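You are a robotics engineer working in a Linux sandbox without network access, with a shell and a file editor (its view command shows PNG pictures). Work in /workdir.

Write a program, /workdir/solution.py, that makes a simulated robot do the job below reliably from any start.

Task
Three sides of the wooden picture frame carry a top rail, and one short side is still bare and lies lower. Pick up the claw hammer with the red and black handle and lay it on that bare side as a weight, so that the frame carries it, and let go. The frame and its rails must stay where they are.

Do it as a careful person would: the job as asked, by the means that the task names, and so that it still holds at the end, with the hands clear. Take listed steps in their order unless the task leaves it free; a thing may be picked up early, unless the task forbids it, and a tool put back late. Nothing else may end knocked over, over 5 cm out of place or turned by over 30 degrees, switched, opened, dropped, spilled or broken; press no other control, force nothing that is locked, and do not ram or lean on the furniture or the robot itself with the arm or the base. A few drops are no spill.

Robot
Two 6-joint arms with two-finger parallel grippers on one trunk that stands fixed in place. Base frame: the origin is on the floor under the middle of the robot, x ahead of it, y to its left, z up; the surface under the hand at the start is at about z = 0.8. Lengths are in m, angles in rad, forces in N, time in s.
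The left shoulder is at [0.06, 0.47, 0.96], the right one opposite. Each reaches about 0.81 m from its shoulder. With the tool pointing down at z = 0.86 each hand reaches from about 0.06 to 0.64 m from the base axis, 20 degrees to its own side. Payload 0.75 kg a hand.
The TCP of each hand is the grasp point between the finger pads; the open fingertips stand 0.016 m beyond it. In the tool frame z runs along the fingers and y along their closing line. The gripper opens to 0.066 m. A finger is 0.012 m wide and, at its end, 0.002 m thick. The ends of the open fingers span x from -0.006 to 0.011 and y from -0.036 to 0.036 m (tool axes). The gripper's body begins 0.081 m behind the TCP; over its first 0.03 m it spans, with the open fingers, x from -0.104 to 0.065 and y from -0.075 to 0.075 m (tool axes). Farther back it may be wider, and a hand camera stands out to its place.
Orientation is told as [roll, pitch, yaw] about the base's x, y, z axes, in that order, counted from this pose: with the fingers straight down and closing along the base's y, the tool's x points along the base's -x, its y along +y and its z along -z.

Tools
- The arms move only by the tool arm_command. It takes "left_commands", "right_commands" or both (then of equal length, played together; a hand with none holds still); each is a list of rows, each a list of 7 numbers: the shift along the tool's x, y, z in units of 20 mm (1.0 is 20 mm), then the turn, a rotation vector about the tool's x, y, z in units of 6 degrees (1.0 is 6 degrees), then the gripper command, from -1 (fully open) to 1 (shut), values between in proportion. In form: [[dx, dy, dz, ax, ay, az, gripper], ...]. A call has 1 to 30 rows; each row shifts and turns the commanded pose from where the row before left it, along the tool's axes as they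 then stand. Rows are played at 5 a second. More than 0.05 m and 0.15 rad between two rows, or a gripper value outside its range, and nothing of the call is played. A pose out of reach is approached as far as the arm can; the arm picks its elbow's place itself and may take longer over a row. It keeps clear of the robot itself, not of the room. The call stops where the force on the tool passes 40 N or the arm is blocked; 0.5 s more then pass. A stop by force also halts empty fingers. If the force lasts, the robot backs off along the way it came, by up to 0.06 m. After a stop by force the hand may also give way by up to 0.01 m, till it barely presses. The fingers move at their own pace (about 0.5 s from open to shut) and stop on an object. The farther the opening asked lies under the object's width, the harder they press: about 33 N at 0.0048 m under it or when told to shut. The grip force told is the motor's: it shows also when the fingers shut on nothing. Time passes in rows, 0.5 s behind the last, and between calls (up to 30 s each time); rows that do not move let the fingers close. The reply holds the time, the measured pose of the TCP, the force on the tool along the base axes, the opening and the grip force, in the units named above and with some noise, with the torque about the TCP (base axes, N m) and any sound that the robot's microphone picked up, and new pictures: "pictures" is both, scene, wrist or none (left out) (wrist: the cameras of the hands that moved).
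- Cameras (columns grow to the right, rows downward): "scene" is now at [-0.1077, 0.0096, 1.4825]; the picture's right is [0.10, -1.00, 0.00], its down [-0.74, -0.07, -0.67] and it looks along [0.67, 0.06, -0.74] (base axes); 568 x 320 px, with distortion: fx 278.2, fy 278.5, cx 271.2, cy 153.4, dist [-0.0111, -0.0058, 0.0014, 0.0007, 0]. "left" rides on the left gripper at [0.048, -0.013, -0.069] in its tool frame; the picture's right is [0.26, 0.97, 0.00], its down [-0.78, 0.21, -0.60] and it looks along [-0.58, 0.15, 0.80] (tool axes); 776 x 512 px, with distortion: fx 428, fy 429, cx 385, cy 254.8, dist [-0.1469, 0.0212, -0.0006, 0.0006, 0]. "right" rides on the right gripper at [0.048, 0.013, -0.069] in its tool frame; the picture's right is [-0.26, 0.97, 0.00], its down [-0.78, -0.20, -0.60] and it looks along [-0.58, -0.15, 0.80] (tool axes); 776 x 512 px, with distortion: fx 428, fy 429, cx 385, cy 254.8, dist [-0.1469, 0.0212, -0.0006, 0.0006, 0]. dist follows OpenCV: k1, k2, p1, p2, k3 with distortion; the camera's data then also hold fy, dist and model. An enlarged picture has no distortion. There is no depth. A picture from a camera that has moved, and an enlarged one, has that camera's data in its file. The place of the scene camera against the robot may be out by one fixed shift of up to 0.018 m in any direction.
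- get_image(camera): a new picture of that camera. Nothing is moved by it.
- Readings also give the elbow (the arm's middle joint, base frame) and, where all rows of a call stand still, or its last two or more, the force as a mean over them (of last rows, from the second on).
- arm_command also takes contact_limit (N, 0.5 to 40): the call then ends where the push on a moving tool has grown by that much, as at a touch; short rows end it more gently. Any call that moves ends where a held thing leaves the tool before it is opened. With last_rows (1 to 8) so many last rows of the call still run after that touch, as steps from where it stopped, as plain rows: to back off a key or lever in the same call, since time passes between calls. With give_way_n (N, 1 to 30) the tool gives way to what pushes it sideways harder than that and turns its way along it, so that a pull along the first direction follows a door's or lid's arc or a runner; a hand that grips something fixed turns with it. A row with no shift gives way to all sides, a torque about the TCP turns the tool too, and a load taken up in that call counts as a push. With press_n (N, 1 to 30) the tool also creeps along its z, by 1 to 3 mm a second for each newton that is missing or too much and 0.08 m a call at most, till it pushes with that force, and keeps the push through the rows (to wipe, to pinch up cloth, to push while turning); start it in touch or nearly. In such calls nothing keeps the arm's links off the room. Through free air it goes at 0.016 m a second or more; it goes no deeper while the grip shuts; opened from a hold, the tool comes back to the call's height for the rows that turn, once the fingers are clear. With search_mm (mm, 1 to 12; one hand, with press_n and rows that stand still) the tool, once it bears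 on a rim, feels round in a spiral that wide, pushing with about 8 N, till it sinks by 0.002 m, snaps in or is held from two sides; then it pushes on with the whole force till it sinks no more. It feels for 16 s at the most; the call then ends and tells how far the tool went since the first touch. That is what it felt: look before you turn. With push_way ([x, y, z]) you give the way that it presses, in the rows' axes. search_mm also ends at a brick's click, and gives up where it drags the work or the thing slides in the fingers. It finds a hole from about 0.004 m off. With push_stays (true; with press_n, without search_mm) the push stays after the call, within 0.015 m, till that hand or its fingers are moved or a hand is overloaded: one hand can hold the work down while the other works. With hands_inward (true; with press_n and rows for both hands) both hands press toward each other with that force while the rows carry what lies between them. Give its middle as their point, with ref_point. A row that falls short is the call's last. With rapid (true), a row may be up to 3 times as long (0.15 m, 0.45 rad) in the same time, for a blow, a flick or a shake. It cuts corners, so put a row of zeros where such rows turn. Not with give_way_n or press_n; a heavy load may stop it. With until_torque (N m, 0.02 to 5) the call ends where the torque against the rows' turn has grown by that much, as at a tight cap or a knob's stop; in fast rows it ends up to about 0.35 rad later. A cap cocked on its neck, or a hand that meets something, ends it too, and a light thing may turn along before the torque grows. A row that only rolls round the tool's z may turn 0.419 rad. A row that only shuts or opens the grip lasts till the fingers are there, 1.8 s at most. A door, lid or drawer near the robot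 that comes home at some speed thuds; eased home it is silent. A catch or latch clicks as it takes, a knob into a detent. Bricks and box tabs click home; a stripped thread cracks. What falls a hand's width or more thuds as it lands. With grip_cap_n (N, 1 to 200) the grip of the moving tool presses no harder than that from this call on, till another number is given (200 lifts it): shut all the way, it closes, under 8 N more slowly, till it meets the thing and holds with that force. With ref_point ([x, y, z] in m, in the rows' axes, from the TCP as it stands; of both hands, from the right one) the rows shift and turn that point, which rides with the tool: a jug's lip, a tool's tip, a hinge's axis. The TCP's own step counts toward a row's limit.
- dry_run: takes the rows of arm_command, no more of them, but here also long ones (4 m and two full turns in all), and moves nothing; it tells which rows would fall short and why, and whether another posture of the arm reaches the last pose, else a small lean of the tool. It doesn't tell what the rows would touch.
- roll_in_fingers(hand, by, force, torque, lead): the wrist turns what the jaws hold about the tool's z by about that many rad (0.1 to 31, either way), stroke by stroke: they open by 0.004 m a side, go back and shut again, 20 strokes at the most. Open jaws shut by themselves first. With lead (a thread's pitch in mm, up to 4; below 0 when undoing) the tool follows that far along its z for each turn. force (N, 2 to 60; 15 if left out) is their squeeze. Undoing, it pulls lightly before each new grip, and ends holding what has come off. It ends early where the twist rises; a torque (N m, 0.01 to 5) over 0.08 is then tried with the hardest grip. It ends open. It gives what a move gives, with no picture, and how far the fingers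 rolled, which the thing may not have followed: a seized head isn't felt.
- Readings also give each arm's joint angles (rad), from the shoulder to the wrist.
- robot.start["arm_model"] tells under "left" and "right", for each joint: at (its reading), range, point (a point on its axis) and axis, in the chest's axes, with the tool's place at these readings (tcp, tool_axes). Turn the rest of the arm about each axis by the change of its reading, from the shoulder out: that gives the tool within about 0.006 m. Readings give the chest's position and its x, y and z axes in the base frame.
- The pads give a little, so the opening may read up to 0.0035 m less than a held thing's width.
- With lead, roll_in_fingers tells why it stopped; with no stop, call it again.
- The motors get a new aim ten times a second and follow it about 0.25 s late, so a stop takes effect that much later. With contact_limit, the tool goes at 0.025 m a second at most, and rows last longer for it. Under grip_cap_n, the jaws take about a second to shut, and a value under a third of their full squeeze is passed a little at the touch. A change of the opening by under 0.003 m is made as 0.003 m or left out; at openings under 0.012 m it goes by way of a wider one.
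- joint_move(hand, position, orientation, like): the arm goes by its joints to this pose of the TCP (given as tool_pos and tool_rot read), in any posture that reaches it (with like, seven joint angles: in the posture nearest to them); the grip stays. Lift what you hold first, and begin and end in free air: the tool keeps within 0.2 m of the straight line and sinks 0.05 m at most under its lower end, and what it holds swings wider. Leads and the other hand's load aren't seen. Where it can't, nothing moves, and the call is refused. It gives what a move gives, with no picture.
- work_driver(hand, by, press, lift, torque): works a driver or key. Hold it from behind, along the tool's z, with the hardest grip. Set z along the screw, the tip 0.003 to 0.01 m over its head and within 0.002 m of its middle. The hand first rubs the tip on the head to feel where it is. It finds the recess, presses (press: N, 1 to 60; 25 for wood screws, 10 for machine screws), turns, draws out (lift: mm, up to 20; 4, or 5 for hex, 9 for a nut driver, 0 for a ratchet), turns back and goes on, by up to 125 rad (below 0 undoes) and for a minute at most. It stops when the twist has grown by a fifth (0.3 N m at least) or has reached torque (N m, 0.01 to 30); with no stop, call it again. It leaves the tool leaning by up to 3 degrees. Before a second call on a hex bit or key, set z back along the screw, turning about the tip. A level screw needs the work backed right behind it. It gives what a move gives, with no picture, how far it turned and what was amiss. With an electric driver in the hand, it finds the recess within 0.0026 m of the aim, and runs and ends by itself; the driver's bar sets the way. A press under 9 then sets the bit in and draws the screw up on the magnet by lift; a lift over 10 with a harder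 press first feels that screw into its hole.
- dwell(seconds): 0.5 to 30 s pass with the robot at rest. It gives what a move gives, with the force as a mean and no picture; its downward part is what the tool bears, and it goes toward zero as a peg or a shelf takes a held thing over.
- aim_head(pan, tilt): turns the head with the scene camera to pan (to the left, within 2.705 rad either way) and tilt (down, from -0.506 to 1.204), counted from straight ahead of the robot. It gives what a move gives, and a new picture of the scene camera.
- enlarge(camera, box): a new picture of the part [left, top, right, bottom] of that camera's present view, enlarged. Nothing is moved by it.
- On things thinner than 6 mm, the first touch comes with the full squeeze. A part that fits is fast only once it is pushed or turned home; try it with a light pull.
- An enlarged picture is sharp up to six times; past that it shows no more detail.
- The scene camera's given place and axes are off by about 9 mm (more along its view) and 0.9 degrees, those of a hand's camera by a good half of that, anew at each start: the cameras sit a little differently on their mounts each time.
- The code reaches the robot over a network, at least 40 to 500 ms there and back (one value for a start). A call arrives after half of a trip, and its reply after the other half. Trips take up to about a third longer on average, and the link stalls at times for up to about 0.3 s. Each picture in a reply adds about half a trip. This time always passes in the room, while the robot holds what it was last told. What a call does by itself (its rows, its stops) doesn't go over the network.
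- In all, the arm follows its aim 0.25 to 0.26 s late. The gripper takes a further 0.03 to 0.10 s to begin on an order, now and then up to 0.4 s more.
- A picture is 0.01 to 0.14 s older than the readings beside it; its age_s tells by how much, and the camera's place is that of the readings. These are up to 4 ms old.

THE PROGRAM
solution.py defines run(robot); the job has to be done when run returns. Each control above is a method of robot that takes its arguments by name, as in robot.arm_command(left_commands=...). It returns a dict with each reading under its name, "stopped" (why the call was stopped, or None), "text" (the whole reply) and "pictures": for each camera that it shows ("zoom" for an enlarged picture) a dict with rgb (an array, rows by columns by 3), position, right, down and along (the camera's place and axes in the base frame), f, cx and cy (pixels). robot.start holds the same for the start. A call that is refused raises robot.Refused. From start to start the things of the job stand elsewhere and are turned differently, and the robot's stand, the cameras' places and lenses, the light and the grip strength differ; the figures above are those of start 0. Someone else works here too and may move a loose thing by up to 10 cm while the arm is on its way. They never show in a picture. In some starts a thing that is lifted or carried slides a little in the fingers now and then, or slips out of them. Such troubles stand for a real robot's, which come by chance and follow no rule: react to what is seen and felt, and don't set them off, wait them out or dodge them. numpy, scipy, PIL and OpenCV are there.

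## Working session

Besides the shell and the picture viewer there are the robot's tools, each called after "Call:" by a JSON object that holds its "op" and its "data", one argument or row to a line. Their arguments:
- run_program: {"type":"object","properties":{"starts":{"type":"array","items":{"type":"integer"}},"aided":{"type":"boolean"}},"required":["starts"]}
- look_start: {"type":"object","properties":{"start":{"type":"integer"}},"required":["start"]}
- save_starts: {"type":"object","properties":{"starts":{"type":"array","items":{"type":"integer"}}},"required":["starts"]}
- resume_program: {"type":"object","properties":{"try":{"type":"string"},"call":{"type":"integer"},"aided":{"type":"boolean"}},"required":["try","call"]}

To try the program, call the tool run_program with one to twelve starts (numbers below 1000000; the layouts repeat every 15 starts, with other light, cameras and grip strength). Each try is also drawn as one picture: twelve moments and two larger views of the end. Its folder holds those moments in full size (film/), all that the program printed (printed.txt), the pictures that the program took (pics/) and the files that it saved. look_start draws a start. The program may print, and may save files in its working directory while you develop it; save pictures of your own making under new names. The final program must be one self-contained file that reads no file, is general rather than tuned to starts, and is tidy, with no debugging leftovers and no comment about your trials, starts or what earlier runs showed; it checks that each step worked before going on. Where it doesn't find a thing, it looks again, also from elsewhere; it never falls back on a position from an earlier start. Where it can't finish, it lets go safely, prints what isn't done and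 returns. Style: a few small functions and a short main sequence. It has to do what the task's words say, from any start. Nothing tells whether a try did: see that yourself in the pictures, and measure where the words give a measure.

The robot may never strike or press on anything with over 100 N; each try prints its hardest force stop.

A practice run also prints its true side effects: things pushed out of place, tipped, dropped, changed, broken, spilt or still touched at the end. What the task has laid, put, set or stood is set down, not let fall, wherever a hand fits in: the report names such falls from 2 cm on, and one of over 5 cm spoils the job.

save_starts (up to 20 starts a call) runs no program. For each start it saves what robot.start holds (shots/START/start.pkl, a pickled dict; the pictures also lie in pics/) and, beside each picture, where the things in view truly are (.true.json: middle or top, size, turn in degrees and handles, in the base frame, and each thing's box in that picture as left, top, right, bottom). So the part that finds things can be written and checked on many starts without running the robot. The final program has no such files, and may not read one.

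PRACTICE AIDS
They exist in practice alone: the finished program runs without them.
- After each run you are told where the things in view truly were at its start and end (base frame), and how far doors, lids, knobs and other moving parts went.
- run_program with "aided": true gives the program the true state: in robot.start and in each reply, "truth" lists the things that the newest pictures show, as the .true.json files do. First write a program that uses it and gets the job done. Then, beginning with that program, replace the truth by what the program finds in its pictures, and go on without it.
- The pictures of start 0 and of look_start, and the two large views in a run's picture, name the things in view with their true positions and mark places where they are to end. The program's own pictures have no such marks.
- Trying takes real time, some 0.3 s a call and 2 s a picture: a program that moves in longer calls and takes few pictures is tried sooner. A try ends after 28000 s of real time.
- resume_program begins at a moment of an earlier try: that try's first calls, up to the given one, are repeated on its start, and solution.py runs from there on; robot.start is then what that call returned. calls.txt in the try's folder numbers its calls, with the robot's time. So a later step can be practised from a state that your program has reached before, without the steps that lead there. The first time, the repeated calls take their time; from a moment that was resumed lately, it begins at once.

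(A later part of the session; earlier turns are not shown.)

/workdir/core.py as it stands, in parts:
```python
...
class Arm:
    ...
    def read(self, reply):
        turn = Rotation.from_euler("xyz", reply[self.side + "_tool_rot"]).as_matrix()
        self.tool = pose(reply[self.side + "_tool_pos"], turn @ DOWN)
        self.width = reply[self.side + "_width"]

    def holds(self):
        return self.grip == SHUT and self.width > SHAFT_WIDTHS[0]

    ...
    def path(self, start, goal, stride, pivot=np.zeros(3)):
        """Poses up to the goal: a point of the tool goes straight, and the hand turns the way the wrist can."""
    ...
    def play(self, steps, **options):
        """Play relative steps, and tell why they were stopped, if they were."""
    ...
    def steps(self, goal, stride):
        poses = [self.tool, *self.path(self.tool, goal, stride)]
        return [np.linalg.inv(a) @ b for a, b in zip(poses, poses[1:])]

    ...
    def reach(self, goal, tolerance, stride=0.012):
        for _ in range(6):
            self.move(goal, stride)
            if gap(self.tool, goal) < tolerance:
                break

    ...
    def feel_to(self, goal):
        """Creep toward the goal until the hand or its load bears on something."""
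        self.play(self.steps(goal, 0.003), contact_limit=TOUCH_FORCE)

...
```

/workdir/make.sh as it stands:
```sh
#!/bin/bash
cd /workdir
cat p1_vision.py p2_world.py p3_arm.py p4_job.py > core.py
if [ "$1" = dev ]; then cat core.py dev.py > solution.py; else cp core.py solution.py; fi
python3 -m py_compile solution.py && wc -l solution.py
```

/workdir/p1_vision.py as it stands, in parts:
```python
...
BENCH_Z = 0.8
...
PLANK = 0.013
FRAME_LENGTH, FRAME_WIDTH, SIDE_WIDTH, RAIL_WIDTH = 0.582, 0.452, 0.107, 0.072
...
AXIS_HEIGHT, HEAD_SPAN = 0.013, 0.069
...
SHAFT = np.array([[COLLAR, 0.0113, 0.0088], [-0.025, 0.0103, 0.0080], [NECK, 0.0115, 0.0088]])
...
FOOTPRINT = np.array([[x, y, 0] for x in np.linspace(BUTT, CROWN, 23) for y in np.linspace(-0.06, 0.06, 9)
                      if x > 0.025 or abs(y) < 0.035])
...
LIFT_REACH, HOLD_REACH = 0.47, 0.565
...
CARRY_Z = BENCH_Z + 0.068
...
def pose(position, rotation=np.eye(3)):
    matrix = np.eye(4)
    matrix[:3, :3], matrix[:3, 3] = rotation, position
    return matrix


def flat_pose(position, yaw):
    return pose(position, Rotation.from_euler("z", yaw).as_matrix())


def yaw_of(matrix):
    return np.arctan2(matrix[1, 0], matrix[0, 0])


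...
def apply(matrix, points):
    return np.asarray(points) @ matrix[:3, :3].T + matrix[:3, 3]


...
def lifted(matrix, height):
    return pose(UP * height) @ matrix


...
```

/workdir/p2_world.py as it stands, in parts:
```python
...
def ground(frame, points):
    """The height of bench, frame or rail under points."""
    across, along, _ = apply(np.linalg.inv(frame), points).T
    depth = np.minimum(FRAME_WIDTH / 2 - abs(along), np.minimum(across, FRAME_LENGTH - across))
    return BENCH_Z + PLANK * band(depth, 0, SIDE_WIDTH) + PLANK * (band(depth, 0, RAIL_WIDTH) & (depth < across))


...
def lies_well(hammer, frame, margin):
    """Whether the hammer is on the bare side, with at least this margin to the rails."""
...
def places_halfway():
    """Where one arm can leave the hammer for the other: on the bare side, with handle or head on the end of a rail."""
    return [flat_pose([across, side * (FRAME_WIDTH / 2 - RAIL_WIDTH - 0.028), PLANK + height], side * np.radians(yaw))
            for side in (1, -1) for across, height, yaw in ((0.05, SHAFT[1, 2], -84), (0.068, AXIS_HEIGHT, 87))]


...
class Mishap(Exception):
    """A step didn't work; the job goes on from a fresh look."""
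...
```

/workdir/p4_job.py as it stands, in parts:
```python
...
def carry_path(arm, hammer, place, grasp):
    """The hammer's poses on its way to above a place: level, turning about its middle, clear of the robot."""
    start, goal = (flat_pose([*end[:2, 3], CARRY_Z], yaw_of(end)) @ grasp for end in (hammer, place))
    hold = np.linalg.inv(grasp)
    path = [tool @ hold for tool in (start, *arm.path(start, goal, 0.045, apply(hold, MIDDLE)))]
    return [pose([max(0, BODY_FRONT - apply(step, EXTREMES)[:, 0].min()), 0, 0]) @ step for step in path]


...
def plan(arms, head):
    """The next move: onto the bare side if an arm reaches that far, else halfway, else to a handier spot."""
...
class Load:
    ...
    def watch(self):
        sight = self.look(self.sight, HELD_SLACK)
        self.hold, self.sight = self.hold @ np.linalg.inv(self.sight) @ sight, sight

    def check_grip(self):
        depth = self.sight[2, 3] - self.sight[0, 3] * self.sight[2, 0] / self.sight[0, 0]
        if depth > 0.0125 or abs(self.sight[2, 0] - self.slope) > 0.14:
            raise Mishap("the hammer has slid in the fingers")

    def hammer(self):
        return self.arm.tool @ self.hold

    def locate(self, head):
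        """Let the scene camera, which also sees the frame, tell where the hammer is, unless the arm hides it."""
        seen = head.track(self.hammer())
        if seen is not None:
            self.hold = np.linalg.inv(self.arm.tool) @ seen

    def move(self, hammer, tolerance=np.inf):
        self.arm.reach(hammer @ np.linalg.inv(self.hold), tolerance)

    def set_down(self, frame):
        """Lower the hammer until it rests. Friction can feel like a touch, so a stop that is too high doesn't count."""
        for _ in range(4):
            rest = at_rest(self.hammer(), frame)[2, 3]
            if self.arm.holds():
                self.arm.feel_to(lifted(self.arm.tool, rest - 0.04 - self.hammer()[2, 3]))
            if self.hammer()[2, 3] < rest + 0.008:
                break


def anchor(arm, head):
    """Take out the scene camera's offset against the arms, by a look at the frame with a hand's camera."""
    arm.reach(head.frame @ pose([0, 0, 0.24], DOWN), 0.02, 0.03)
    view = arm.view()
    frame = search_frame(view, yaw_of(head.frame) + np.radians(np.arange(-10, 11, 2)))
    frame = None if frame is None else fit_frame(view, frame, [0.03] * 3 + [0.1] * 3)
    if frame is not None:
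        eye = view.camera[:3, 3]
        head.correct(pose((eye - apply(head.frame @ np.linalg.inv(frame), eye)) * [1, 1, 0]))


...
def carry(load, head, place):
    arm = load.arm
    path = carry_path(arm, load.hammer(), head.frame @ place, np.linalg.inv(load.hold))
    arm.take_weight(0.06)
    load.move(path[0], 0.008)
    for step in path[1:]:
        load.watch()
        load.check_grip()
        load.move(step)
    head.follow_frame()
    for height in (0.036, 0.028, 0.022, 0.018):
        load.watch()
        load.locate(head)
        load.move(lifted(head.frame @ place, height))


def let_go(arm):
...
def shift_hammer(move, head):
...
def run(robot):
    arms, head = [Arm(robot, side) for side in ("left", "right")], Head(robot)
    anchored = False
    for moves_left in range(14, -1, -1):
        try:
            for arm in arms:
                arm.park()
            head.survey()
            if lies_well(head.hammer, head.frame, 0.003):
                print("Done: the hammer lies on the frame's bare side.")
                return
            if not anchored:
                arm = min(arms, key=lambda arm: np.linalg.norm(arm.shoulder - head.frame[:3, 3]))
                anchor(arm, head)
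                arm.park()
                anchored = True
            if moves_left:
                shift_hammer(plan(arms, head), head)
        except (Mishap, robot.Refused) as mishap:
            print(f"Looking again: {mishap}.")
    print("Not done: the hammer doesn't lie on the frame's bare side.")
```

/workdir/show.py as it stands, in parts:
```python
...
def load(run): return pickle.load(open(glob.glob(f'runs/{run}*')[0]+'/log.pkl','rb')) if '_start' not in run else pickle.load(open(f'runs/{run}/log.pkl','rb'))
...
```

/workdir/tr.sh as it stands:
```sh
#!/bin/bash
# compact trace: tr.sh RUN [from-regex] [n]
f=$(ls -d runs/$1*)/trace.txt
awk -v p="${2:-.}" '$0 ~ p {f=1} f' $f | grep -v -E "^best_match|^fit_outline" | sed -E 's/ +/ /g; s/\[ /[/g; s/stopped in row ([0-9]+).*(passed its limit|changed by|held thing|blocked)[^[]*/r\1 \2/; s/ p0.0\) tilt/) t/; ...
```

```bash
cd /workdir; ./tr.sh 013_start5 "plan carry" 200 | cut -c1-170 | awk '/survey/{n++} n<2' | sed -E 's/ z\[/ [/' 
```

```text
plan carry right facing 1 lean 0.49 along -0.00 to (331 88 834 y81.9 p0.0) strain 0.440 0.531 over -0.029
 #9 t21 r 15r p [332.1 -255.9 946.4] F [-10.3 -10.8 -2.7] w65.9 (324 -336 813 y-93.0) t 1 [0.798, 0.828]  | err [0.8 -4.1 5.5] [-0.9 -0.5 0.2] D 0.399
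 #11 t24 r 12r p [324.4 -295.1 874.9] F [2.4 1.4 4.2] w65.9 (324 -336 813 y-93.0) t 1 [0.798, 0.828]  | err [5.2 7.5 2. ] [1.2 -1. -0.3] D 0.389
 #13 t26 r 7r p [320.1 -319.7 856. ] F [3.1 3.6 5.4] w65.9 (324 -336 813 y-93.0) t 1 [0.798, 0.828]  | err [-2.4 -1. -0.1] [-0.5 0.3 0.1] D 0.369
 #14 t28 r 3r p [322.5 -323. 846.2] F [1.1 4. 7.3] w65.9 (324 -336 813 y-93.0) t 1 [0.798, 0.828]  | err [0.7 0.8 0.9] [-0.3 -0.1 0.3] D 0.365
 #15 t29 r 3r p [321.8 -328.4 836.2] F [1.7 4. 6.4] w65.9 (324 -336 813 y-93.0) t 1 [0.798, 0.828]  | err [0.5 -0.2 -0.1] [0.3 0.1 -0. ] D 0.359
 #16 t32 r 10r CL p [318.9 -338.2 819.1] F [-5.2 -4. -0.4] w65.9 (324 -336 813 y-93.0) t 1 [0.798, 0.828] STOP r10 changed by
 #18 t34 r 4r p [317.9 -338. 819.5] F [-5.8 -5.2 0.2] w23.7 (320 -335 813 y-93.0) t 1 [0.798, 0.828] 
 #20 t36 r 4r p [319.2 -335.9 825.5] F [5.3 3.3 -16.7] w23.7 (322 -333 820 y-93.0) t 1 [0.804, 0.837]  | err [-4.8 -2.9 -11.3] [-1.5 2. -0.2] D 0.350
 #21 t37 r 6r p [316.3 -338.2 873.8] F [-1.1 -0.6 -17.8] w23.7 (319 -336 863 y-93.0) t 2 [0.846, 0.88]  | err [-1.6 -0.2 -0.7] [0.1 -0. 0.3] D 0.358
watch hammer (317 -339 863 y-97.0 p0.3) sight [4. 0.5 10.7 26.5] (319 -336 863 y-93.0) t 2 [0.846, 0.88]
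 #23 t40 r 30r CL p [321.2 -333.2 868.9] F [-3.5 -2.5 -4.7] w23.7 (324 -331 861 y-93.0) t 4 [0.84, 0.883] STOP r8 changed by
 #24 t41 r 29r CL p [320.2 -334.5 864.3] F [-2.7 -2.2 -5.8] w23.7 (323 -332 856 y-93.0) t 4 [0.835, 0.877] STOP r5 changed by
 #25 t43 r 27r CL p [320. -333.9 857.3] F [-1.6 -1.8 -7.6] w23.7 (323 -332 849 y-93.0) t 4 [0.828, 0.87] STOP r5 changed by
 #26 t44 r 25r CL p [320.4 -334.2 852.6] F [0.5 1.2 -7.5] w23.7 (323 -332 844 y-93.0) t 4 [0.824, 0.865] STOP r4 changed by
 #27 t46 r 4r p [320.6 -336.3 853.2] F [2.8 0.6 -3.9] w51.4 (325 -332 813 y-93.0) t 1 [0.798, 0.828] 
 #28 t49 r 10r p [319.3 -336.9 944.2] F [0.2 -1.3 -9.8] w51.4 (325 -332 813 y-93.0) t 1 [0.798, 0.828] 
 #29 t50 r 4r p [319.5 -336.9 945.3] F [1.3 0.8 -8.5] w65.5 (325 -332 813 y-93.0) t 1 [0.798, 0.828] 
Looking again: the hammer has slid in the fingers.
 #30 t55 r 19r p [276.4 -551.2 1122.1] F [-8.7 5.3 -10.9] w65.5 (325 -332 813 y-93.0) t 1 [0.798, 0.828]  | err [-3.5 -1.3 2. ] [2. -1.2 -0.1] D 0.429
survey frame (285 215 813 y-2.1 p-0.0) true (281 217 813 y-2.0 p0.0) hammer (327 -337 813 y-92.7 p0.0) (325 -332 813 y-93.0) t 1 [0.798, 0.828]
plan carry right facing 1 lean 0.49 along -0.00 to (331 88 834 y81.9 p-0.0) strain 0.440 0.531 over -0.029
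 #34 t61 r 15r p [329.9 -256. 938.7] F [-9.8 -8.6 -1.3] w65.5 (325 -332 813 y-93.0) t 1 [0.798, 0.828]  | err [-1.7 -8.3 -2.2] [-1. 0.3 0.3] D 0.397
 #36 t64 r 11r p [323.5 -295.2 874.5] F [0.8 -0.9 5.1] w65.5 (325 -332 813 y-93.0) t 1 [0.798, 0.828]  | err [4.6 7.1 2.4] [0.7 -0.9 0. ] D 0.386
 #38 t66 r 6r p [321.7 -315.1 858.1] F [2.1 3. 6. ] w65.5 (325 -332 813 y-93.0) t 1 [0.798, 0.828]  | err [-0.9 0. 1.3] [-0. -0.2 0.1] D 0.371
 #39 t68 r 4r p [322.2 -320.5 845.9] F [1.8 2.4 6.9] w65.5 (325 -332 813 y-93.0) t 1 [0.798, 0.828]  | err [0.2 -0.3 -0.1] [0.1 -0.1 0.2] D 0.365
 #40 t69 r 3r p [321.8 -324.3 836.6] F [2.3 2.9 5.9] w65.5 (325 -332 813 y-93.0) t 1 [0.798, 0.828]  | err [0.4 0.1 -0.3] [-0.3 0.6 -0.2] D 0.364
 #41 t71 r 10r CL p [320.9 -332.1 818.5] F [-2.3 -4.1 -1.5] w65.9 (325 -332 813 y-93.0) t 1 [0.798, 0.828] STOP r9 changed by
 #43 t74 r 4r p [320.5 -332. 818.6] F [-3.8 -3.3 -0.1] w23.3 (323 -332 813 y-93.0) t 1 [0.798, 0.828] 
 #45 t75 r 4r p [322.4 -329.8 825. ] F [5.9 4.1 -16.4] w23.3 (323 -330 821 y-94.0) t 1 [0.804, 0.837]  | err [-4.3 -2.8 -11.2] [-1.3 1.8 -0.2] D 0.353
 #46 t77 r 6r p [318.4 -334. 871.6] F [0.2 -0.1 -16.7] w23.3 (320 -334 866 y-94.0) t 1 [0.851, 0.881]  | err [-2.1 -2. -2. ] [-0.1 0. -0.1] D 0.360
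watch hammer (318 -337 865 y-97.9 p0.6) sight [-0.3 0.2 6.9 25.8] (320 -334 866 y-94.0) t 1 [0.851, 0.881]
 #48 t79 r 5r p [335.9 -317.1 882.4] F [-7.8 -6.8 -9. ] w23.3 (338 -317 879 y-84.0) t 1 [0.863, 0.895]  | err [0.7 1.2 8. ] [0.8 -0.6 -0.2] D 0.373
watch hammer (337 -322 876 y-88.4 p-1.7) sight [-2. 0.5 7.9 26.8] (338 -317 879 y-84.0) t 1 [0.863, 0.895]
 #50 t81 r 6r p [349.7 -300.7 879.5] F [-10.7 -9.6 -3.5] w23.3 (351 -299 873 y-74.0) t 1 [0.857, 0.89]  | err [1.2 0.3 5.1] [0.4 -0.8 -0.2] D 0.382
watch hammer (351 -307 872 y-78.3 p-0.2) sight [-3.1 0. 9.3 26.7] (351 -299 873 y-74.0) t 1 [0.857, 0.89]
 #52 t83 r 6r p [361.3 -282.7 874.8] F [-10.4 -10.4 -3.7] w23.3 (364 -281 869 y-63.0) t 1 [0.85, 0.887]  | err [-0.4 -1.1 -0.4] [-0. 0.2 0.1] D 0.390
watch hammer (364 -289 868 y-67.8 p0.4) sight [-2.7 -0.2 8.8 26.3] (364 -281 869 y-63.0) t 1 [0.85, 0.887]
 #54 t85 r 5r p [374.4 -260.6 874.3] F [-8.3 -8.4 -2.5] w23.3 (377 -258 868 y-53.0) t 1 [0.851, 0.886]  | err [0.1 1.2 -0.7] [-0. -0.1 0.1] D 0.400
watch hammer (378 -266 867 y-57.9 p-0.1) sight [-2.7 -0.3 9.5 26.5] (377 -258 868 y-53.0) t 1 [0.851, 0.886]
 #56 t87 r 5r p [383.6 -241.5 875.3] F [-10.7 -11.9 -2.9] w23.3 (386 -238 869 y-43.0) t 2 [0.851, 0.888]  | err [-1.3 -2.3 -0.2] [-0.2 0.5 -0.2] D 0.407
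watch hammer (387 -246 868 y-47.6 p0.5) sight [-1.7 -0.2 9. 25.7] (386 -238 869 y-43.0) t 2 [0.851, 0.888]
 #58 t89 r 5r p [406.1 -214.8 874.6] F [-7.8 -9.1 -4.1] w23.3 (408 -211 869 y-34.0) t 2 [0.85, 0.887]  | err [0.3 1.1 -1. ] [-0.4 -0.2 0.1] D 0.426
watch hammer (408 -217 867 y-37.7 p1.1) sight [-0. -0.4 7.7 25. ] (408 -211 869 y-34.0) t 2 [0.85, 0.887]
 #60 t91 r 5r p [427.1 -189.6 874.5] F [-12.8 -11.9 -4.5] w23.3 (429 -186 871 y-24.0) t 1 [0.855, 0.886]  | err [-1.6 1.1 -0.7] [0.1 0. 0.3] D 0.445
watch hammer (429 -191 867 y-27.7 p0.6) sight [0.9 -0.4 7.1 24.4] (429 -186 871 y-24.0) t 1 [0.855, 0.886]
 #62 t93 r 5r p [443.5 -163.6 875.1] F [-13.9 -14.1 -4. ] w23.3 (445 -159 872 y-14.0) t 2 [0.855, 0.89]  | err [-0.6 0. 0. ] [-0.1 0.3 0.1] D 0.464
watch hammer (445 -165 868 y-17.9 p-0.5) sight [0.9 -0.3 7.2 24.6] (445 -159 872 y-14.0) t 2 [0.855, 0.89]
 #64 t95 r 5r p [452.4 -138. 874.7] F [-13.2 -14.7 -4.1] w23.3 (453 -133 871 y-5.0) t 2 [0.854, 0.887]  | err [1.6 -2.7 -0.5] [-0.2 -0.3 -0.4] D 0.475
watch hammer (454 -138 868 y-8.5 p0.1) sight [1.1 -0.1 7.1 24.8] (453 -133 871 y-5.0) t 2 [0.854, 0.887]
 #66 t96 r 5r p [451.6 -107.2 874.3] F [-12.7 -16.3 -4.4] w23.3 (452 -101 871 y6.0) t 2 [0.854, 0.888]  | err [0. -0.6 -0.9] [-0.3 0.4 -0. ] D 0.487
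watch hammer (454 -107 867 y1.9 p-0.7) sight [0.6 -0.2 7.1 25.1] (452 -101 871 y6.0) t 2 [0.854, 0.888]
 #68 t98 r 5r p [448.7 -79. 875.4] F [-13.7 -16.9 -4. ] w23.3 (448 -73 871 y16.0) t 2 [0.854, 0.888]  | err [0. -1.1 0.4] [0. 0. -0.1] D 0.495
watch hammer (451 -79 868 y11.9 p-0.4) sight [0.7 -0.2 7.1 25.5] (448 -73 871 y16.0) t 2 [0.854, 0.888]
 #70 t100 r 5r p [438.7 -50.2 874. ] F [-13.6 -17.8 -4.7] w23.3 (438 -44 869 y26.0) t 3 [0.85, 0.888]  | err [-0.1 -0.4 -0.9] [-0.1 -0.2 -0. ] D 0.501
watch hammer (441 -50 867 y21.8 p-0.1) sight [0.7 -0.4 6.7 25.7] (438 -44 869 y26.0) t 3 [0.85, 0.888]
 #72 t102 r 5r p [421.9 -22.5 875.1] F [-13.5 -19.4 -5.4] w23.3 (421 -17 870 y36.0) t 3 [0.852, 0.889]  | err [0.2 -0.1 0.4] [-0.4 0. 0.2] D 0.508
watch hammer (424 -22 868 y32.1 p0.1) sight [0.7 -0.5 6.9 25.4] (421 -17 870 y36.0) t 3 [0.852, 0.889]
 #74 t104 r 5r p [396.5 3.9 873.9] F [-13.2 -20. -5.2] w23.3 (395 10 869 y46.0) t 3 [0.851, 0.887]  | err [-1.2 0.5 -0.9] [0. -0. 0.2] D 0.510
watch hammer (398 5 867 y42.0 p0.4) sight [1.3 -0.2 6.8 25.1] (395 10 869 y46.0) t 3 [0.851, 0.887]
 #76 t106 r 5r p [377.2 27.8 875.6] F [-8.3 -15.1 -4.2] w23.3 (375 34 871 y56.0) t 3 [0.852, 0.889]  | err [2.3 0.2 0.6] [0.2 -0.3 -0.1] D 0.517
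watch hammer (378 29 868 y52.1 p0.5) sight [1.3 -0.2 7.1 24.9] (375 34 871 y56.0) t 3 [0.852, 0.889]
 #78 t108 r 5r p [360.8 49.9 874.6] F [-14.6 -23.7 -6.7] w23.3 (359 55 871 y65.0) t 3 [0.852, 0.889]  | err [-0.3 0.5 -0.6] [-0.3 -0.3 -0. ] D 0.529
watch hammer (361 51 868 y62.0 p0.0) sight [1.9 -0.2 6.6 24.8] (359 55 871 y65.0) t 3 [0.852, 0.889]
 #80 t110 r 5r p [346.5 69. 875.2] F [-5. -8.8 -2.9] w23.3 (345 74 872 y75.0) t 3 [0.853, 0.891]  | err [0.2 -0.8 0.1] [-0.1 0.2 0.2] D 0.541
watch hammer (347 70 867 y73.3 p3.6) sight [2.5 -0.6 8. 21.1] (345 75 872 y75.0) t 3 [0.853, 0.89]
 #82 t112 r 6r p [330. 87.1 876.4] F [-15.6 -28.9 -7.8] w23.3 (328 92 878 y83.0) t 5 [0.848, 0.909]  | err [-0.1 -0.2 -0.2] [-0.1 -0.3 -0.1] D 0.563
follow_frame (285 215 813 y-2.1 p-0.0)
watch hammer (330 86 869 y80.9 p-2.0) sight [3.6 -0.3 6.1 23.1] (328 92 879 y83.0) t 5 [0.848, 0.909]
locate hammer (331 89 869 y85.7 p-2.0) (328 92 879 y83.0) t 5 [0.848, 0.909]
 #87 t114 r 4r p [329.7 85.5 861.9] F [11. 21.5 -6. ] w23.3 (328 91 863 y80.0) t 5 [0.836, 0.89]  | err [0.3 0.3 -15.4] [-1.3 0.8 0.5] D 0.557
watch hammer (331 88 854 y82.4 p-1.3) sight [3.6 -0. 6.3 22.9] (328 91 863 y80.0) t 5 [0.836, 0.89]
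locate hammer (330 88 854 y82.7 p-1.2) (328 91 863 y80.0) t 5 [0.836, 0.89]
 #90 t116 r 2r p [326.8 81. 848. ] F [-4.6 -8.9 -2.4] w23.3 (326 86 850 y79.0) t 5 [0.821, 0.878] STOP r2 passed its limit
 #91 t117 r 17r CL p [326.8 80.8 841.3] F [2.2 4.3 -1.5] w23.7 (324 86 841 y80.0) t 7 [0.809, 0.872] STOP r4 changed by
 #92 t119 r 4r p [327. 81. 841.7] F [-6.9 -13.7 -3. ] w51.4 (324 86 838 y80.0) t 4 [0.811, 0.865] 
 #93 t122 r 11r p [325.4 79.6 933.2] F [2.5 4.3 -6.7] w51.4 (324 86 838 y80.0) t 4 [0.811, 0.865] 
 #94 t123 r 4r p [326.1 79.3 934.5] F [6.5 13.3 -2.8] w65.5 (324 86 838 y80.0) t 4 [0.811, 0.865] 
Looking again: the right arm was r2 passed its limit
 #95 t128 r 23r p [271.4 -555.6 1114.4] F [-7.6 5.4 -11.4] w65.5 (324 86 838 y80.0) t 4 [0.811, 0.865]  | err [-8.5 -5.7 -5.7] [3.4 -1.3 -0.2] D 0.421
```

```bash
cd /workdir; ./tr.sh 013_start6 "plan carry" 200 | cut -c1-170 | awk '/survey/{n++} n<1' | tail -22; echo; ./tr.sh 013_start3 "plan carry" 200 | cut -c1-170 | awk '/survey/{n++} n<1' | tail -n +7
```

```text
watch hammer (373 73 870 y50.8 p0.5) sight [4.9 -0.4 3.8 28.1] (375 73 871 y47.0) t 2 z[0.851, 0.891]
 #69 t104 r 5r p [339.4 98.7 875.3] F [-8.6 -17.3 -2.9] w23.7 (341 98 869 y57.0) t 2 z[0.85, 0.888]  | err [1.2 -1.1 -1.4] [-0.4 0. 0.3] D 0.543
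watch hammer (338 96 867 y61.2 p0.5) sight [5.4 0.1 3.6 27.3] (341 98 869 y57.0) t 2 z[0.85, 0.888]
 #71 t106 r 5r p [307.6 123. 877. ] F [-10.9 -26. -5.4] w23.7 (308 122 871 y68.0) t 1 z[0.853, 0.89]  | err [2.1 -1.6 0.3] [0. -0.5 0. ] D 0.554
watch hammer (306 120 869 y71.6 p-0.1) sight [5.5 0.2 3.2 27.6] (308 123 871 y68.0) t 1 z[0.853, 0.89]
 #73 t108 r 5r p [276.6 147.5 874.5] F [-11.2 -30.4 -7.3] w23.7 (276 147 869 y78.0) t 2 z[0.85, 0.888]  | err [-1.9 1.1 -1.9] [-0.2 -0. 0.1] D 0.567
follow_frame (233 271 813 y-2.4 p0.0)
watch hammer (276 145 867 y81.7 p-0.3) sight [4.8 0.2 2.9 27.7] (277 147 870 y78.0) t 2 z[0.851, 0.889]
locate hammer (276 149 867 y77.1 p-0.3) (277 147 870 y78.0) t 2 z[0.851, 0.889]
 #78 t110 r 3r p [276.2 142.9 867.5] F [7.1 18.9 -4.3] w23.7 (275 143 863 y83.0) t 2 z[0.843, 0.882]  | err [-1.9 1.7 -10.3] [-0.5 0.2 0.2] D 0.565
watch hammer (275 145 860 y81.4 p-1.2) sight [4.7 0.5 3. 28.4] (275 143 863 y83.0) t 2 z[0.843, 0.882]
locate hammer (276 146 860 y81.2 p-1.2) (275 143 863 y83.0) t 2 z[0.843, 0.882]
 #81 t112 r 2r p [275.6 137.1 853.1] F [12.3 31.4 -10.8] w23.7 (275 137 849 y83.0) t 2 z[0.831, 0.867]  | err [-2. -3.3 -16.8] [-1.7 0.7 -0.1] D 0.559
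watch hammer (276 139 845 y81.5 p-1.8) sight [5.1 0.5 2.7 28.4] (275 137 849 y83.0) t 2 z[0.831, 0.867]
locate hammer (276 139 845 y81.4 p-1.8) (275 137 849 y83.0) t 2 z[0.831, 0.867]
 #84 t114 r 2r p [276.4 135.5 849.9] F [-6.5 -16. -3.6] w23.7 (276 135 846 y83.0) t 2 z[0.828, 0.864] STOP r2 passed its limit
 #85 t116 r 18r CL p [276.6 136.2 836.8] F [5. 10. -0.1] w23.7 (277 136 836 y83.0) t 1 z[0.818, 0.854] STOP r7 changed by
 #86 t117 r 4r p [277.3 137.1 837.1] F [3.5 7.2 0.9] w51.5 (277 137 838 y83.0) t 5 z[0.811, 0.866] 
 #87 t120 r 12r p [275.8 135. 931.4] F [0.6 -1.4 -8.4] w51.5 (277 137 838 y83.0) t 5 z[0.811, 0.866] 
 #88 t122 r 4r p [275.3 135.4 933.5] F [-0.4 -1.7 -7.4] w65.5 (277 137 838 y83.0) t 5 z[0.811, 0.866] 
Looking again: the right arm was r2 passed its limit
 #89 t127 r 25r p [274.8 -557.3 1111. ] F [-7.7 5.4 -10.6] w65.5 (277 137 838 y83.0) t 5 z[0.811, 0.866]  | err [-5.3 -7.5 -9. ] [3.6 -1.1 0.1] D 0.421

 #36 t64 r 3r p [455.9 -144.2 839.2] F [-9.7 -9.4 4.4] w65.9 (474 -155 813 y-5.0) t 1 z[0.798, 0.828]  | err [0.1 -0.2 0.6] [0. 0.1 0.1] D 0.446
 #37 t67 r 10r CL p [468.1 -141.9 821.3] F [3.9 1.9 -1.3] w65.9 (474 -155 813 y-5.0) t 1 z[0.798, 0.828] STOP r10 changed by
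 #39 t69 r 7r p [428.6 -147.7 861.7] F [11. 10.5 -7.3] w65.9 (474 -155 813 y-5.0) t 1 z[0.798, 0.828]  | err [-1.7 -1.3 -11.6] [-1.2 0.8 -0.4] D 0.433
 #40 t70 r 2r p [428.8 -147.3 874.4] F [8.9 12.9 -6.1] w65.9 (474 -155 813 y-5.0) t 1 z[0.798, 0.828]  | err [-1.5 -0.9 1.1] [-0.2 0. -0.1] D 0.431
 #41 t72 r 5r p [438.7 -146.3 873.8] F [-8.4 -9.9 2.3] w65.9 (474 -155 813 y-5.0) t 1 z[0.798, 0.828]  | err [-0.1 0.2 15.2] [1.2 -0.8 -0. ] D 0.433
 #42 t74 r 6r p [443.9 -146.1 848.5] F [-8.9 -7.3 4.3] w65.9 (474 -155 813 y-5.0) t 1 z[0.798, 0.828]  | err [-0.8 0.4 0.4] [0.1 -0.2 0.1] D 0.436
 #43 t75 r 3r p [448.5 -145.9 839.1] F [-9.9 -9.9 4.1] w65.9 (474 -155 813 y-5.0) t 1 z[0.798, 0.828]  | err [-1.2 0.7 -0.3] [-0.2 0.2 -0.2] D 0.439
 #44 t78 r 10r CL p [462.8 -144. 821.2] F [3.6 3.5 0.9] w65.5 (474 -155 813 y-5.0) t 1 z[0.798, 0.828] STOP r10 changed by
 #46 t80 r 4r p [463. -144.5 821.1] F [2.4 2.6 0.8] w23.4 (474 -154 813 y-5.0) t 1 z[0.798, 0.828] 
 #48 t82 r 5r p [463.1 -144.5 826.8] F [13.2 14. -14.2] w23.4 (474 -153 818 y-5.0) t 0 z[0.803, 0.833]  | err [-4.9 -5.4 -25.3] [-2.3 2.3 -0.4] D 0.445
 #49 t83 r 6r p [459.9 -147.2 871.7] F [1.2 1. -17.9] w23.4 (470 -156 864 y-5.0) t 1 z[0.848, 0.879]  | err [-3.1 -2.7 -4.4] [-0.2 0.1 -0.1] D 0.449
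watch hammer (461 -148 864 y-0.4 p-0.1) sight [1.4 -0.6 5.4 28.2] (470 -156 864 y-5.0) t 1 z[0.848, 0.879]
 #51 t85 r 5r p [451.3 -108.9 889.1] F [-4.7 -6.9 -9.3] w23.4 (462 -117 879 y4.0) t 0 z[0.864, 0.895]  | err [0.2 0.1 13.1] [0.6 -0.7 -0.2] D 0.460
watch hammer (454 -108 881 y8.5 p0.6) sight [0.6 0. 5.7 28.4] (462 -117 880 y4.0) t 0 z[0.865, 0.895]
 #53 t87 r 5r p [445.8 -73.9 888.5] F [-10.5 -14.1 -3.6] w23.4 (456 -81 878 y14.0) t 1 z[0.862, 0.894]  | err [1.9 0.8 12.7] [0.8 -1. 0. ] D 0.472
watch hammer (449 -73 880 y17.5 p0.7) sight [-0. -0.2 6.6 28.9] (456 -81 878 y14.0) t 1 z[0.862, 0.894]
 #55 t89 r 5r p [429. -41.6 876.8] F [-11.5 -14.4 -2.9] w23.8 (439 -48 861 y25.0) t 4 z[0.84, 0.881]  | err [-1.2 -1. 0.5] [-0.3 0.1 0.5] D 0.480
watch hammer (433 -40 862 y28.2 p-1.2) sight [2.5 -0.3 12.8 29.8] (439 -48 861 y25.0) t 4 z[0.84, 0.881]
 #57 t92 r 30r CL p [432.7 -35.9 857.8] F [0.3 0.8 -2.6] w23.8 (443 -42 839 y25.0) t 2 z[0.82, 0.858] STOP r10 changed by
 #58 t93 r 24r CL p [432.3 -36.1 857.5] F [-4.7 -7.7 -2.4] w23.8 (442 -42 839 y25.0) t 2 z[0.82, 0.858] STOP r3 changed by
 #59 t94 r 24r CL p [432.9 -35.4 856.5] F [-0.4 -3. -1.4] w23.4 (444 -43 837 y24.0) t 2 z[0.816, 0.857] STOP r3 changed by
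 #60 t97 r 23r CL p [433.9 -34.7 844.7] F [2.9 4.7 -1.5] w23.8 (444 -40 822 y25.0) t 10 z[0.789, 0.855] STOP r9 changed by
 #61 t98 r 4r p [433.5 -36. 844.6] F [-2. -4.9 -2.4] w51.5 (445 -41 821 y25.0) t 13 z[0.787, 0.856] 
 #62 t101 r 11r p [431.7 -37.8 932.7] F [1.4 0.6 -9.7] w51.5 (445 -41 821 y25.0) t 13 z[0.787, 0.856] 
 #63 t103 r 4r p [431.9 -37. 934.3] F [0.6 1.7 -7.9] w65.5 (445 -41 821 y25.0) t 13 z[0.787, 0.856] 
Looking again: the hammer has slid in the fingers.
 #64 t107 r 20r p [273.3 -552.1 1119.9] F [-8.5 4.1 -10. ] w65.5 (445 -41 821 y25.0) t 13 z[0.787, 0.856]  | err [-6.8 -2.3 0.1] [2.9 -1.6 -0.2] D 0.426
```

```bash
cd /workdir; for f in runs/*/trace.txt; do grep -B3 "held thing" $f | grep -E "^   #" | sed -E 's/ +/ /g' | cut -c1-135 | sed "s|^|${f:5:12}|"; done | head -40; grep -l "held thing" runs/*/printed.txt
```

```text
007_start3/t #56 t106 r 16r CL p [535.3 -93.9 826.4] F [1.2 1.5 4.3] w65.5 g0 TRUE (541 -106 813 y-6.0 p0.0) tilt 1 z[0.798, 0.828] 
007_start3/t #57 t108 r 4r p [535.6 -95. 824.7] F [-4.1 -4.6 4.8] w23.4 g33 TRUE (541 -103 813 y-6.0 p0.0) tilt 1 z[0.798, 0.828] 
007_start3/t #59 t111 r 6r p [530.3 -99.3 850.4] F [-9.2 -7.9 -1.7] w0.0 g25 TRUE (531 -109 813 y-5.0 p0.0) tilt 1 z[0.798, 0.828] STOP stopped in 
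007_start3/t #196 t331 l 4r p [280.1 3.2 855.1] F [ 10.8 -17.3 -13.3] w23.4 g33 TRUE (272 -12 850 y86.0 p0.0) tilt 2 z[0.832, 0.868] 
007_start3/t #197 t333 l 5r p [285.4 40.8 869.6] F [-2.6 3.7 -2.3] w0.0 g25 TRUE (275 -1 827 y85.0 p0.0) tilt 5 z[0.798, 0.855] STOP stopped in row
009_start1/t #79 t126 l 5r p [277. 131. 836.9] F [ 9.5 -11.4 -13.6] w22.2 g33 TRUE (277 140 842 y82.0 p0.0) tilt 5 z[0.813, 0.872] 
009_start1/t #80 t129 l 4r p [280. 131.9 873.4] F [-1.1 0.7 -0.4] w0.0 g26 TRUE (279 144 838 y83.0 p0.0) tilt 5 z[0.811, 0.866] STOP stopped in row
009_start2/t #19 t38 r 5r p [ 320.5 -391.7 832.4] F [10.8 -1.1 -9.6] w23.4 g33 TRUE (314 -405 813 y-88.0 p0.0) tilt 1 z[0.798, 0.828] 
009_start2/t #20 t40 r 5r p [ 313.8 -390.9 877.5] F [-1. 0.6 -0.1] w0.0 g26 TRUE (311 -406 813 y-88.0 p0.0) tilt 1 z[0.798, 0.828] STOP stopped in 
009_start4/t #68 t96 l 5r p [280.4 74.6 842.7] F [ 9. -15.1 -14.8] w21.6 g31 TRUE (279 78 834 y-91.0 p0.0) tilt 3 z[0.811, 0.856] 
009_start4/t #69 t98 l 4r p [281. 73.8 877.8] F [-2.5 2.9 -1.6] w0.0 g23 TRUE (280 81 833 y-90.0 p0.0) tilt 3 z[0.81, 0.856] STOP stopped in row 4 
011_start4/t #96 t138 r 8r p [ 352.9 -284.8 854.1] F [2.4 1.5 1.6] w0.0 g21 TRUE (345 -303 813 y-108.0 p0.0) tilt 1 z[0.798, 0.828] STOP stopped in
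011_start4/t #115 t168 r 4r p [ 357. -288.7 827.4] F [ 10.7 6.4 -16.2] w23.5 g31 TRUE (352 -304 825 y-107.0 p0.0) tilt 3 z[0.803, 0.847] 
011_start4/t #116 t170 r 3r p [ 355.7 -289.1 853.4] F [3.5 1.5 2.4] w0.0 g24 TRUE (353 -303 813 y-107.0 p0.0) tilt 1 z[0.798, 0.828] STOP stopped i
012_start19/ #58 t86 r 6r p [ 334.8 -316.8 851. ] F [ 0.9 2.3 -14.5] w23.8 g10 TRUE (334 -316 846 y-108.0 p0.0) tilt 1 z[0.829, 0.862] 
012_start19/ #60 t89 r 6r p [ 336.9 -316.4 854.2] F [-4. 0.7 0. ] w8.0 g0 TRUE (336 -318 813 y-108.0 p0.0) tilt 1 z[0.798, 0.828] STOP stopped in r
012_start19/ #61 t90 r 2r p [ 336.7 -316.6 854.2] F [-1.7 -1. -1.2] w0.0 g23 TRUE (336 -318 813 y-108.0 p0.0) tilt 1 z[0.798, 0.828] STOP stopped i
012_start19/ #79 t119 r 5r p [ 339.8 -326.2 826.4] F [ 6.3 1.9 -16.2] w23.4 g33 TRUE (339 -318 820 y-108.0 p0.0) tilt 1 z[0.805, 0.836] 
012_start19/ #80 t121 r 3r p [ 341. -326.3 853.6] F [-3.3 -1.7 0.5] w0.0 g26 TRUE (339 -319 813 y-108.0 p0.0) tilt 1 z[0.798, 0.828] STOP stopped i
012_start19/ #135 t207 r 6r p [ 342.4 -300.7 850.6] F [ 1.4 -0.2 -14.7] w23.8 g10 TRUE (342 -308 845 y-109.0 p0.0) tilt 1 z[0.828, 0.862] 
012_start19/ #137 t210 r 6r p [ 343.1 -300.3 854.2] F [3.1 1.2 1.5] w4.2 g0 TRUE (346 -303 813 y-108.0 p0.0) tilt 1 z[0.798, 0.828] STOP stopped in
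012_start4/t #317 t495 r 6r p [ 398.5 -267.2 856. ] F [-0.5 -0.7 0.4] w0.0 g24 TRUE (393 -280 813 y-106.0 p0.0) tilt 1 z[0.798, 0.828] STOP stopped
013_start5/t #123 t165 l 5r p [332.4 202.7 875.8] F [-4.9 3.5 -1.7] w0.0 g20 TRUE (331 176 834 y77.0 p0.0) tilt 3 z[0.81, 0.858] STOP stopped in ro
runs/006_start2/printed.txt
```

```bash
cd /workdir; python3 - <<'E'
def sub(f,a,b):
    s=open(f).read(); assert s.count(a)==1,(f,a,s.count(a)); open(f,'w').write(s.replace(a,b))
s=open('p4_job.py').read()
a=s.index('    def move(self, hammer, tolerance'); b=s.index('def anchor')
s=s[:a]+'''    def move(self, hammer, tolerance=np.inf):
        """Bring the hammer to a pose; a far-stretched arm isn't drawn in for it, as the load would sag."""
        goal = hammer @ np.linalg.inv(self.hold)
        wrist = self.arm.wrist(goal)[0]
        now, then = np.linalg.norm(self.arm.wrist(self.arm.tool)[0]), np.linalg.norm(wrist)
        if max(then, LIFT_REACH + 0.04) < now < then + 0.015:
            goal = pose(wrist * (now / then - 1)) @ goal
        self.arm.reach(goal, tolerance)

    def set_down(self, frame):
        """Lower the hammer until it rests. Friction feels like a touch at first, so only the last bit goes by feel."""
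        arm = self.arm
        low = ground(frame, apply(self.hammer(), FOOTPRINT)).max() + AXIS_HEIGHT + 0.008
        for _ in range(3):
            if arm.holds() and self.hammer()[2, 3] > low + 0.003:
                arm.play(arm.steps(lifted(arm.tool, low - self.hammer()[2, 3]), 0.006))
        if arm.holds():
            arm.feel_to(lifted(arm.tool, BENCH_Z - 0.02 - self.hammer()[2, 3]))


'''+s[b:]
open('p4_job.py','w').write(s)
sub('p4_job.py','''    start, goal = (flat_pose([*end[:2, 3], CARRY_Z], yaw_of(end)) @ grasp for end in (hammer, place))
''','''    start, goal = (flat_pose([*end[:2, 3], CARRY_Z], yaw_of(end)) @ grasp for end in (hammer, place))
    goal = pose(arm.wrist(goal)[0] * [-0.015, -0.015, 0]) @ goal
''')
sub('p4_job.py','''    load.move(path[0], 0.008)
    for step in path[1:]:
        load.watch()
        load.check_grip()
        load.move(step)
''','''    for step in path:
        load.move(step, 0.01)
        if load.hammer()[2, 3] < CARRY_Z - 0.015:
            arm.lift_reach -= 0.015
            raise Mishap(f"the {arm.side} arm can't keep the hammer up")
        load.watch()
        load.check_grip()
''')
sub('p4_job.py','''        load.watch()
        load.locate(head)
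        load.move(lifted(head.frame @ place, height))
''','''        load.locate(head)
        load.move(lifted(head.frame @ place, height))
        load.watch()
''')
sub('p4_job.py','''    anchored = False
''','''    anchored = laid = False
''')
sub('p4_job.py','''            if lies_well(head.hammer''','''            if (laid or not moves_left) and lies_well(head.hammer''')
sub('p4_job.py','''                shift_hammer(plan(arms, head), head)
''','''                laid = False
                shift_hammer(plan(arms, head), head)
                laid = True
''')
sub('p2_world.py','''    return [flat_pose([across, side * (FRAME_WIDTH / 2 - RAIL_WIDTH - 0.028), PLANK + height], side * np.radians(yaw))
            for side in (1, -1) for across, height, yaw in ((0.05, SHAFT[1, 2], -84), (0.068, AXIS_HEIGHT, 87))]
''','''    ways = ((0.045, 0.136, SHAFT[1, 2], -85), (0.068, 0.123, AXIS_HEIGHT, 87))
    return [flat_pose([across, side * along, PLANK + height], side * np.radians(yaw))
            for side in (1, -1) for across, along, height, yaw in ways]
''')
E
./make.sh dev; python3 t_plan.py 2>&1 | cut -c1-120 | grep -v "^    carry left"
```

```text
882 solution.py
0 [ 0.301 -0.288] -144
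    drag right -1 0.30 0.00 [ 0.294 -0.317] 176 strain 0.532 0.440 over -0.030 cost 0.023 n 5 t 0.3
    carry right 1 0.49 -0.00 [0.321 0.08 ] 83 strain 0.440 0.521 over -0.030 cost -0.025 n 11 t 0.1
1 [ 0.298 -0.312] -89
    carry right 1 0.49 -0.00 [0.271 0.13 ] 83 strain 0.440 0.544 over -0.025 cost -0.018 n 18 t 0.1
2 [ 0.309 -0.404] -88
    carry right -1 0.49 0.00 [0.327 0.098] -80 strain 0.440 0.554 over -0.015 cost -0.010 n 12 t 0.0
3 [ 0.555 -0.104] -5
    drag right 1 0.30 -0.14 [ 0.473 -0.161] -5 strain 0.486 0.440 over -0.021 cost 0.020 n 4 t 0.3
    carry right 1 0.49 -0.00 [0.271 0.13 ] 83 strain 0.449 0.544 over -0.021 cost -0.016 n 10 t 0.1
4 [ 0.322 -0.318] -109
    carry right -1 0.49 0.00 [0.295 0.092] -89 strain 0.440 0.525 over -0.030 cost -0.025 n 11 t 0.1
6 [ 0.535 -0.234] -46
    drag right 1 0.30 -0.00 [ 0.468 -0.251] -46 strain 0.518 0.452 over -0.021 cost 0.019 n 3 t 0.3
    carry right 1 0.49 -0.00 [0.271 0.13 ] 83 strain 0.447 0.544 over -0.023 cost -0.017 n 14 t 0.1
7 [ 0.487 -0.326] -82
    carry right -1 0.49 0.00 [0.295 0.092] -89 strain 0.444 0.525 over -0.026 cost -0.021 n 12 t 0.1
9 [ 0.308 -0.36 ] -123
    carry right -1 0.49 0.00 [0.327 0.098] -80 strain 0.450 0.553 over -0.015 cost -0.010 n 12 t 0.0
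10 [ 0.57  -0.132] -3
    drag right 1 0.30 -0.14 [ 0.474 -0.162] -3 strain 0.467 0.440 over -0.023 cost 0.013 n 4 t 0.3
    carry right 1 0.49 -0.00 [0.271 0.08 ] 83 strain 0.447 0.498 over -0.023 cost -0.019 n 10 t 0.1
11 [ 0.608 -0.165] 6
    drag right 1 0.30 -0.14 [ 0.479 -0.178] 6 strain 0.452 0.440 over -0.030 cost 0.006 n 4 t 0.3
    carry right 1 0.49 -0.00 [0.271 0.08 ] 83 strain 0.440 0.498 over -0.030 cost -0.026 n 9 t 0.1
12 [ 0.543 -0.158] 4
    drag right 1 0.30 -0.07 [ 0.473 -0.163] 4 strain 0.467 0.440 over -0.030 cost 0.004 n 3 t 0.3
    carry right 1 0.49 -0.00 [0.271 0.08 ] 83 strain 0.440 0.498 over -0.030 cost -0.026 n 9 t 0.1
13 [ 0.474 -0.387] -91
    carry right -1 0.49 0.00 [0.277 0.098] -80 strain 0.440 0.530 over -0.030 cost -0.025 n 13 t 0.0
```

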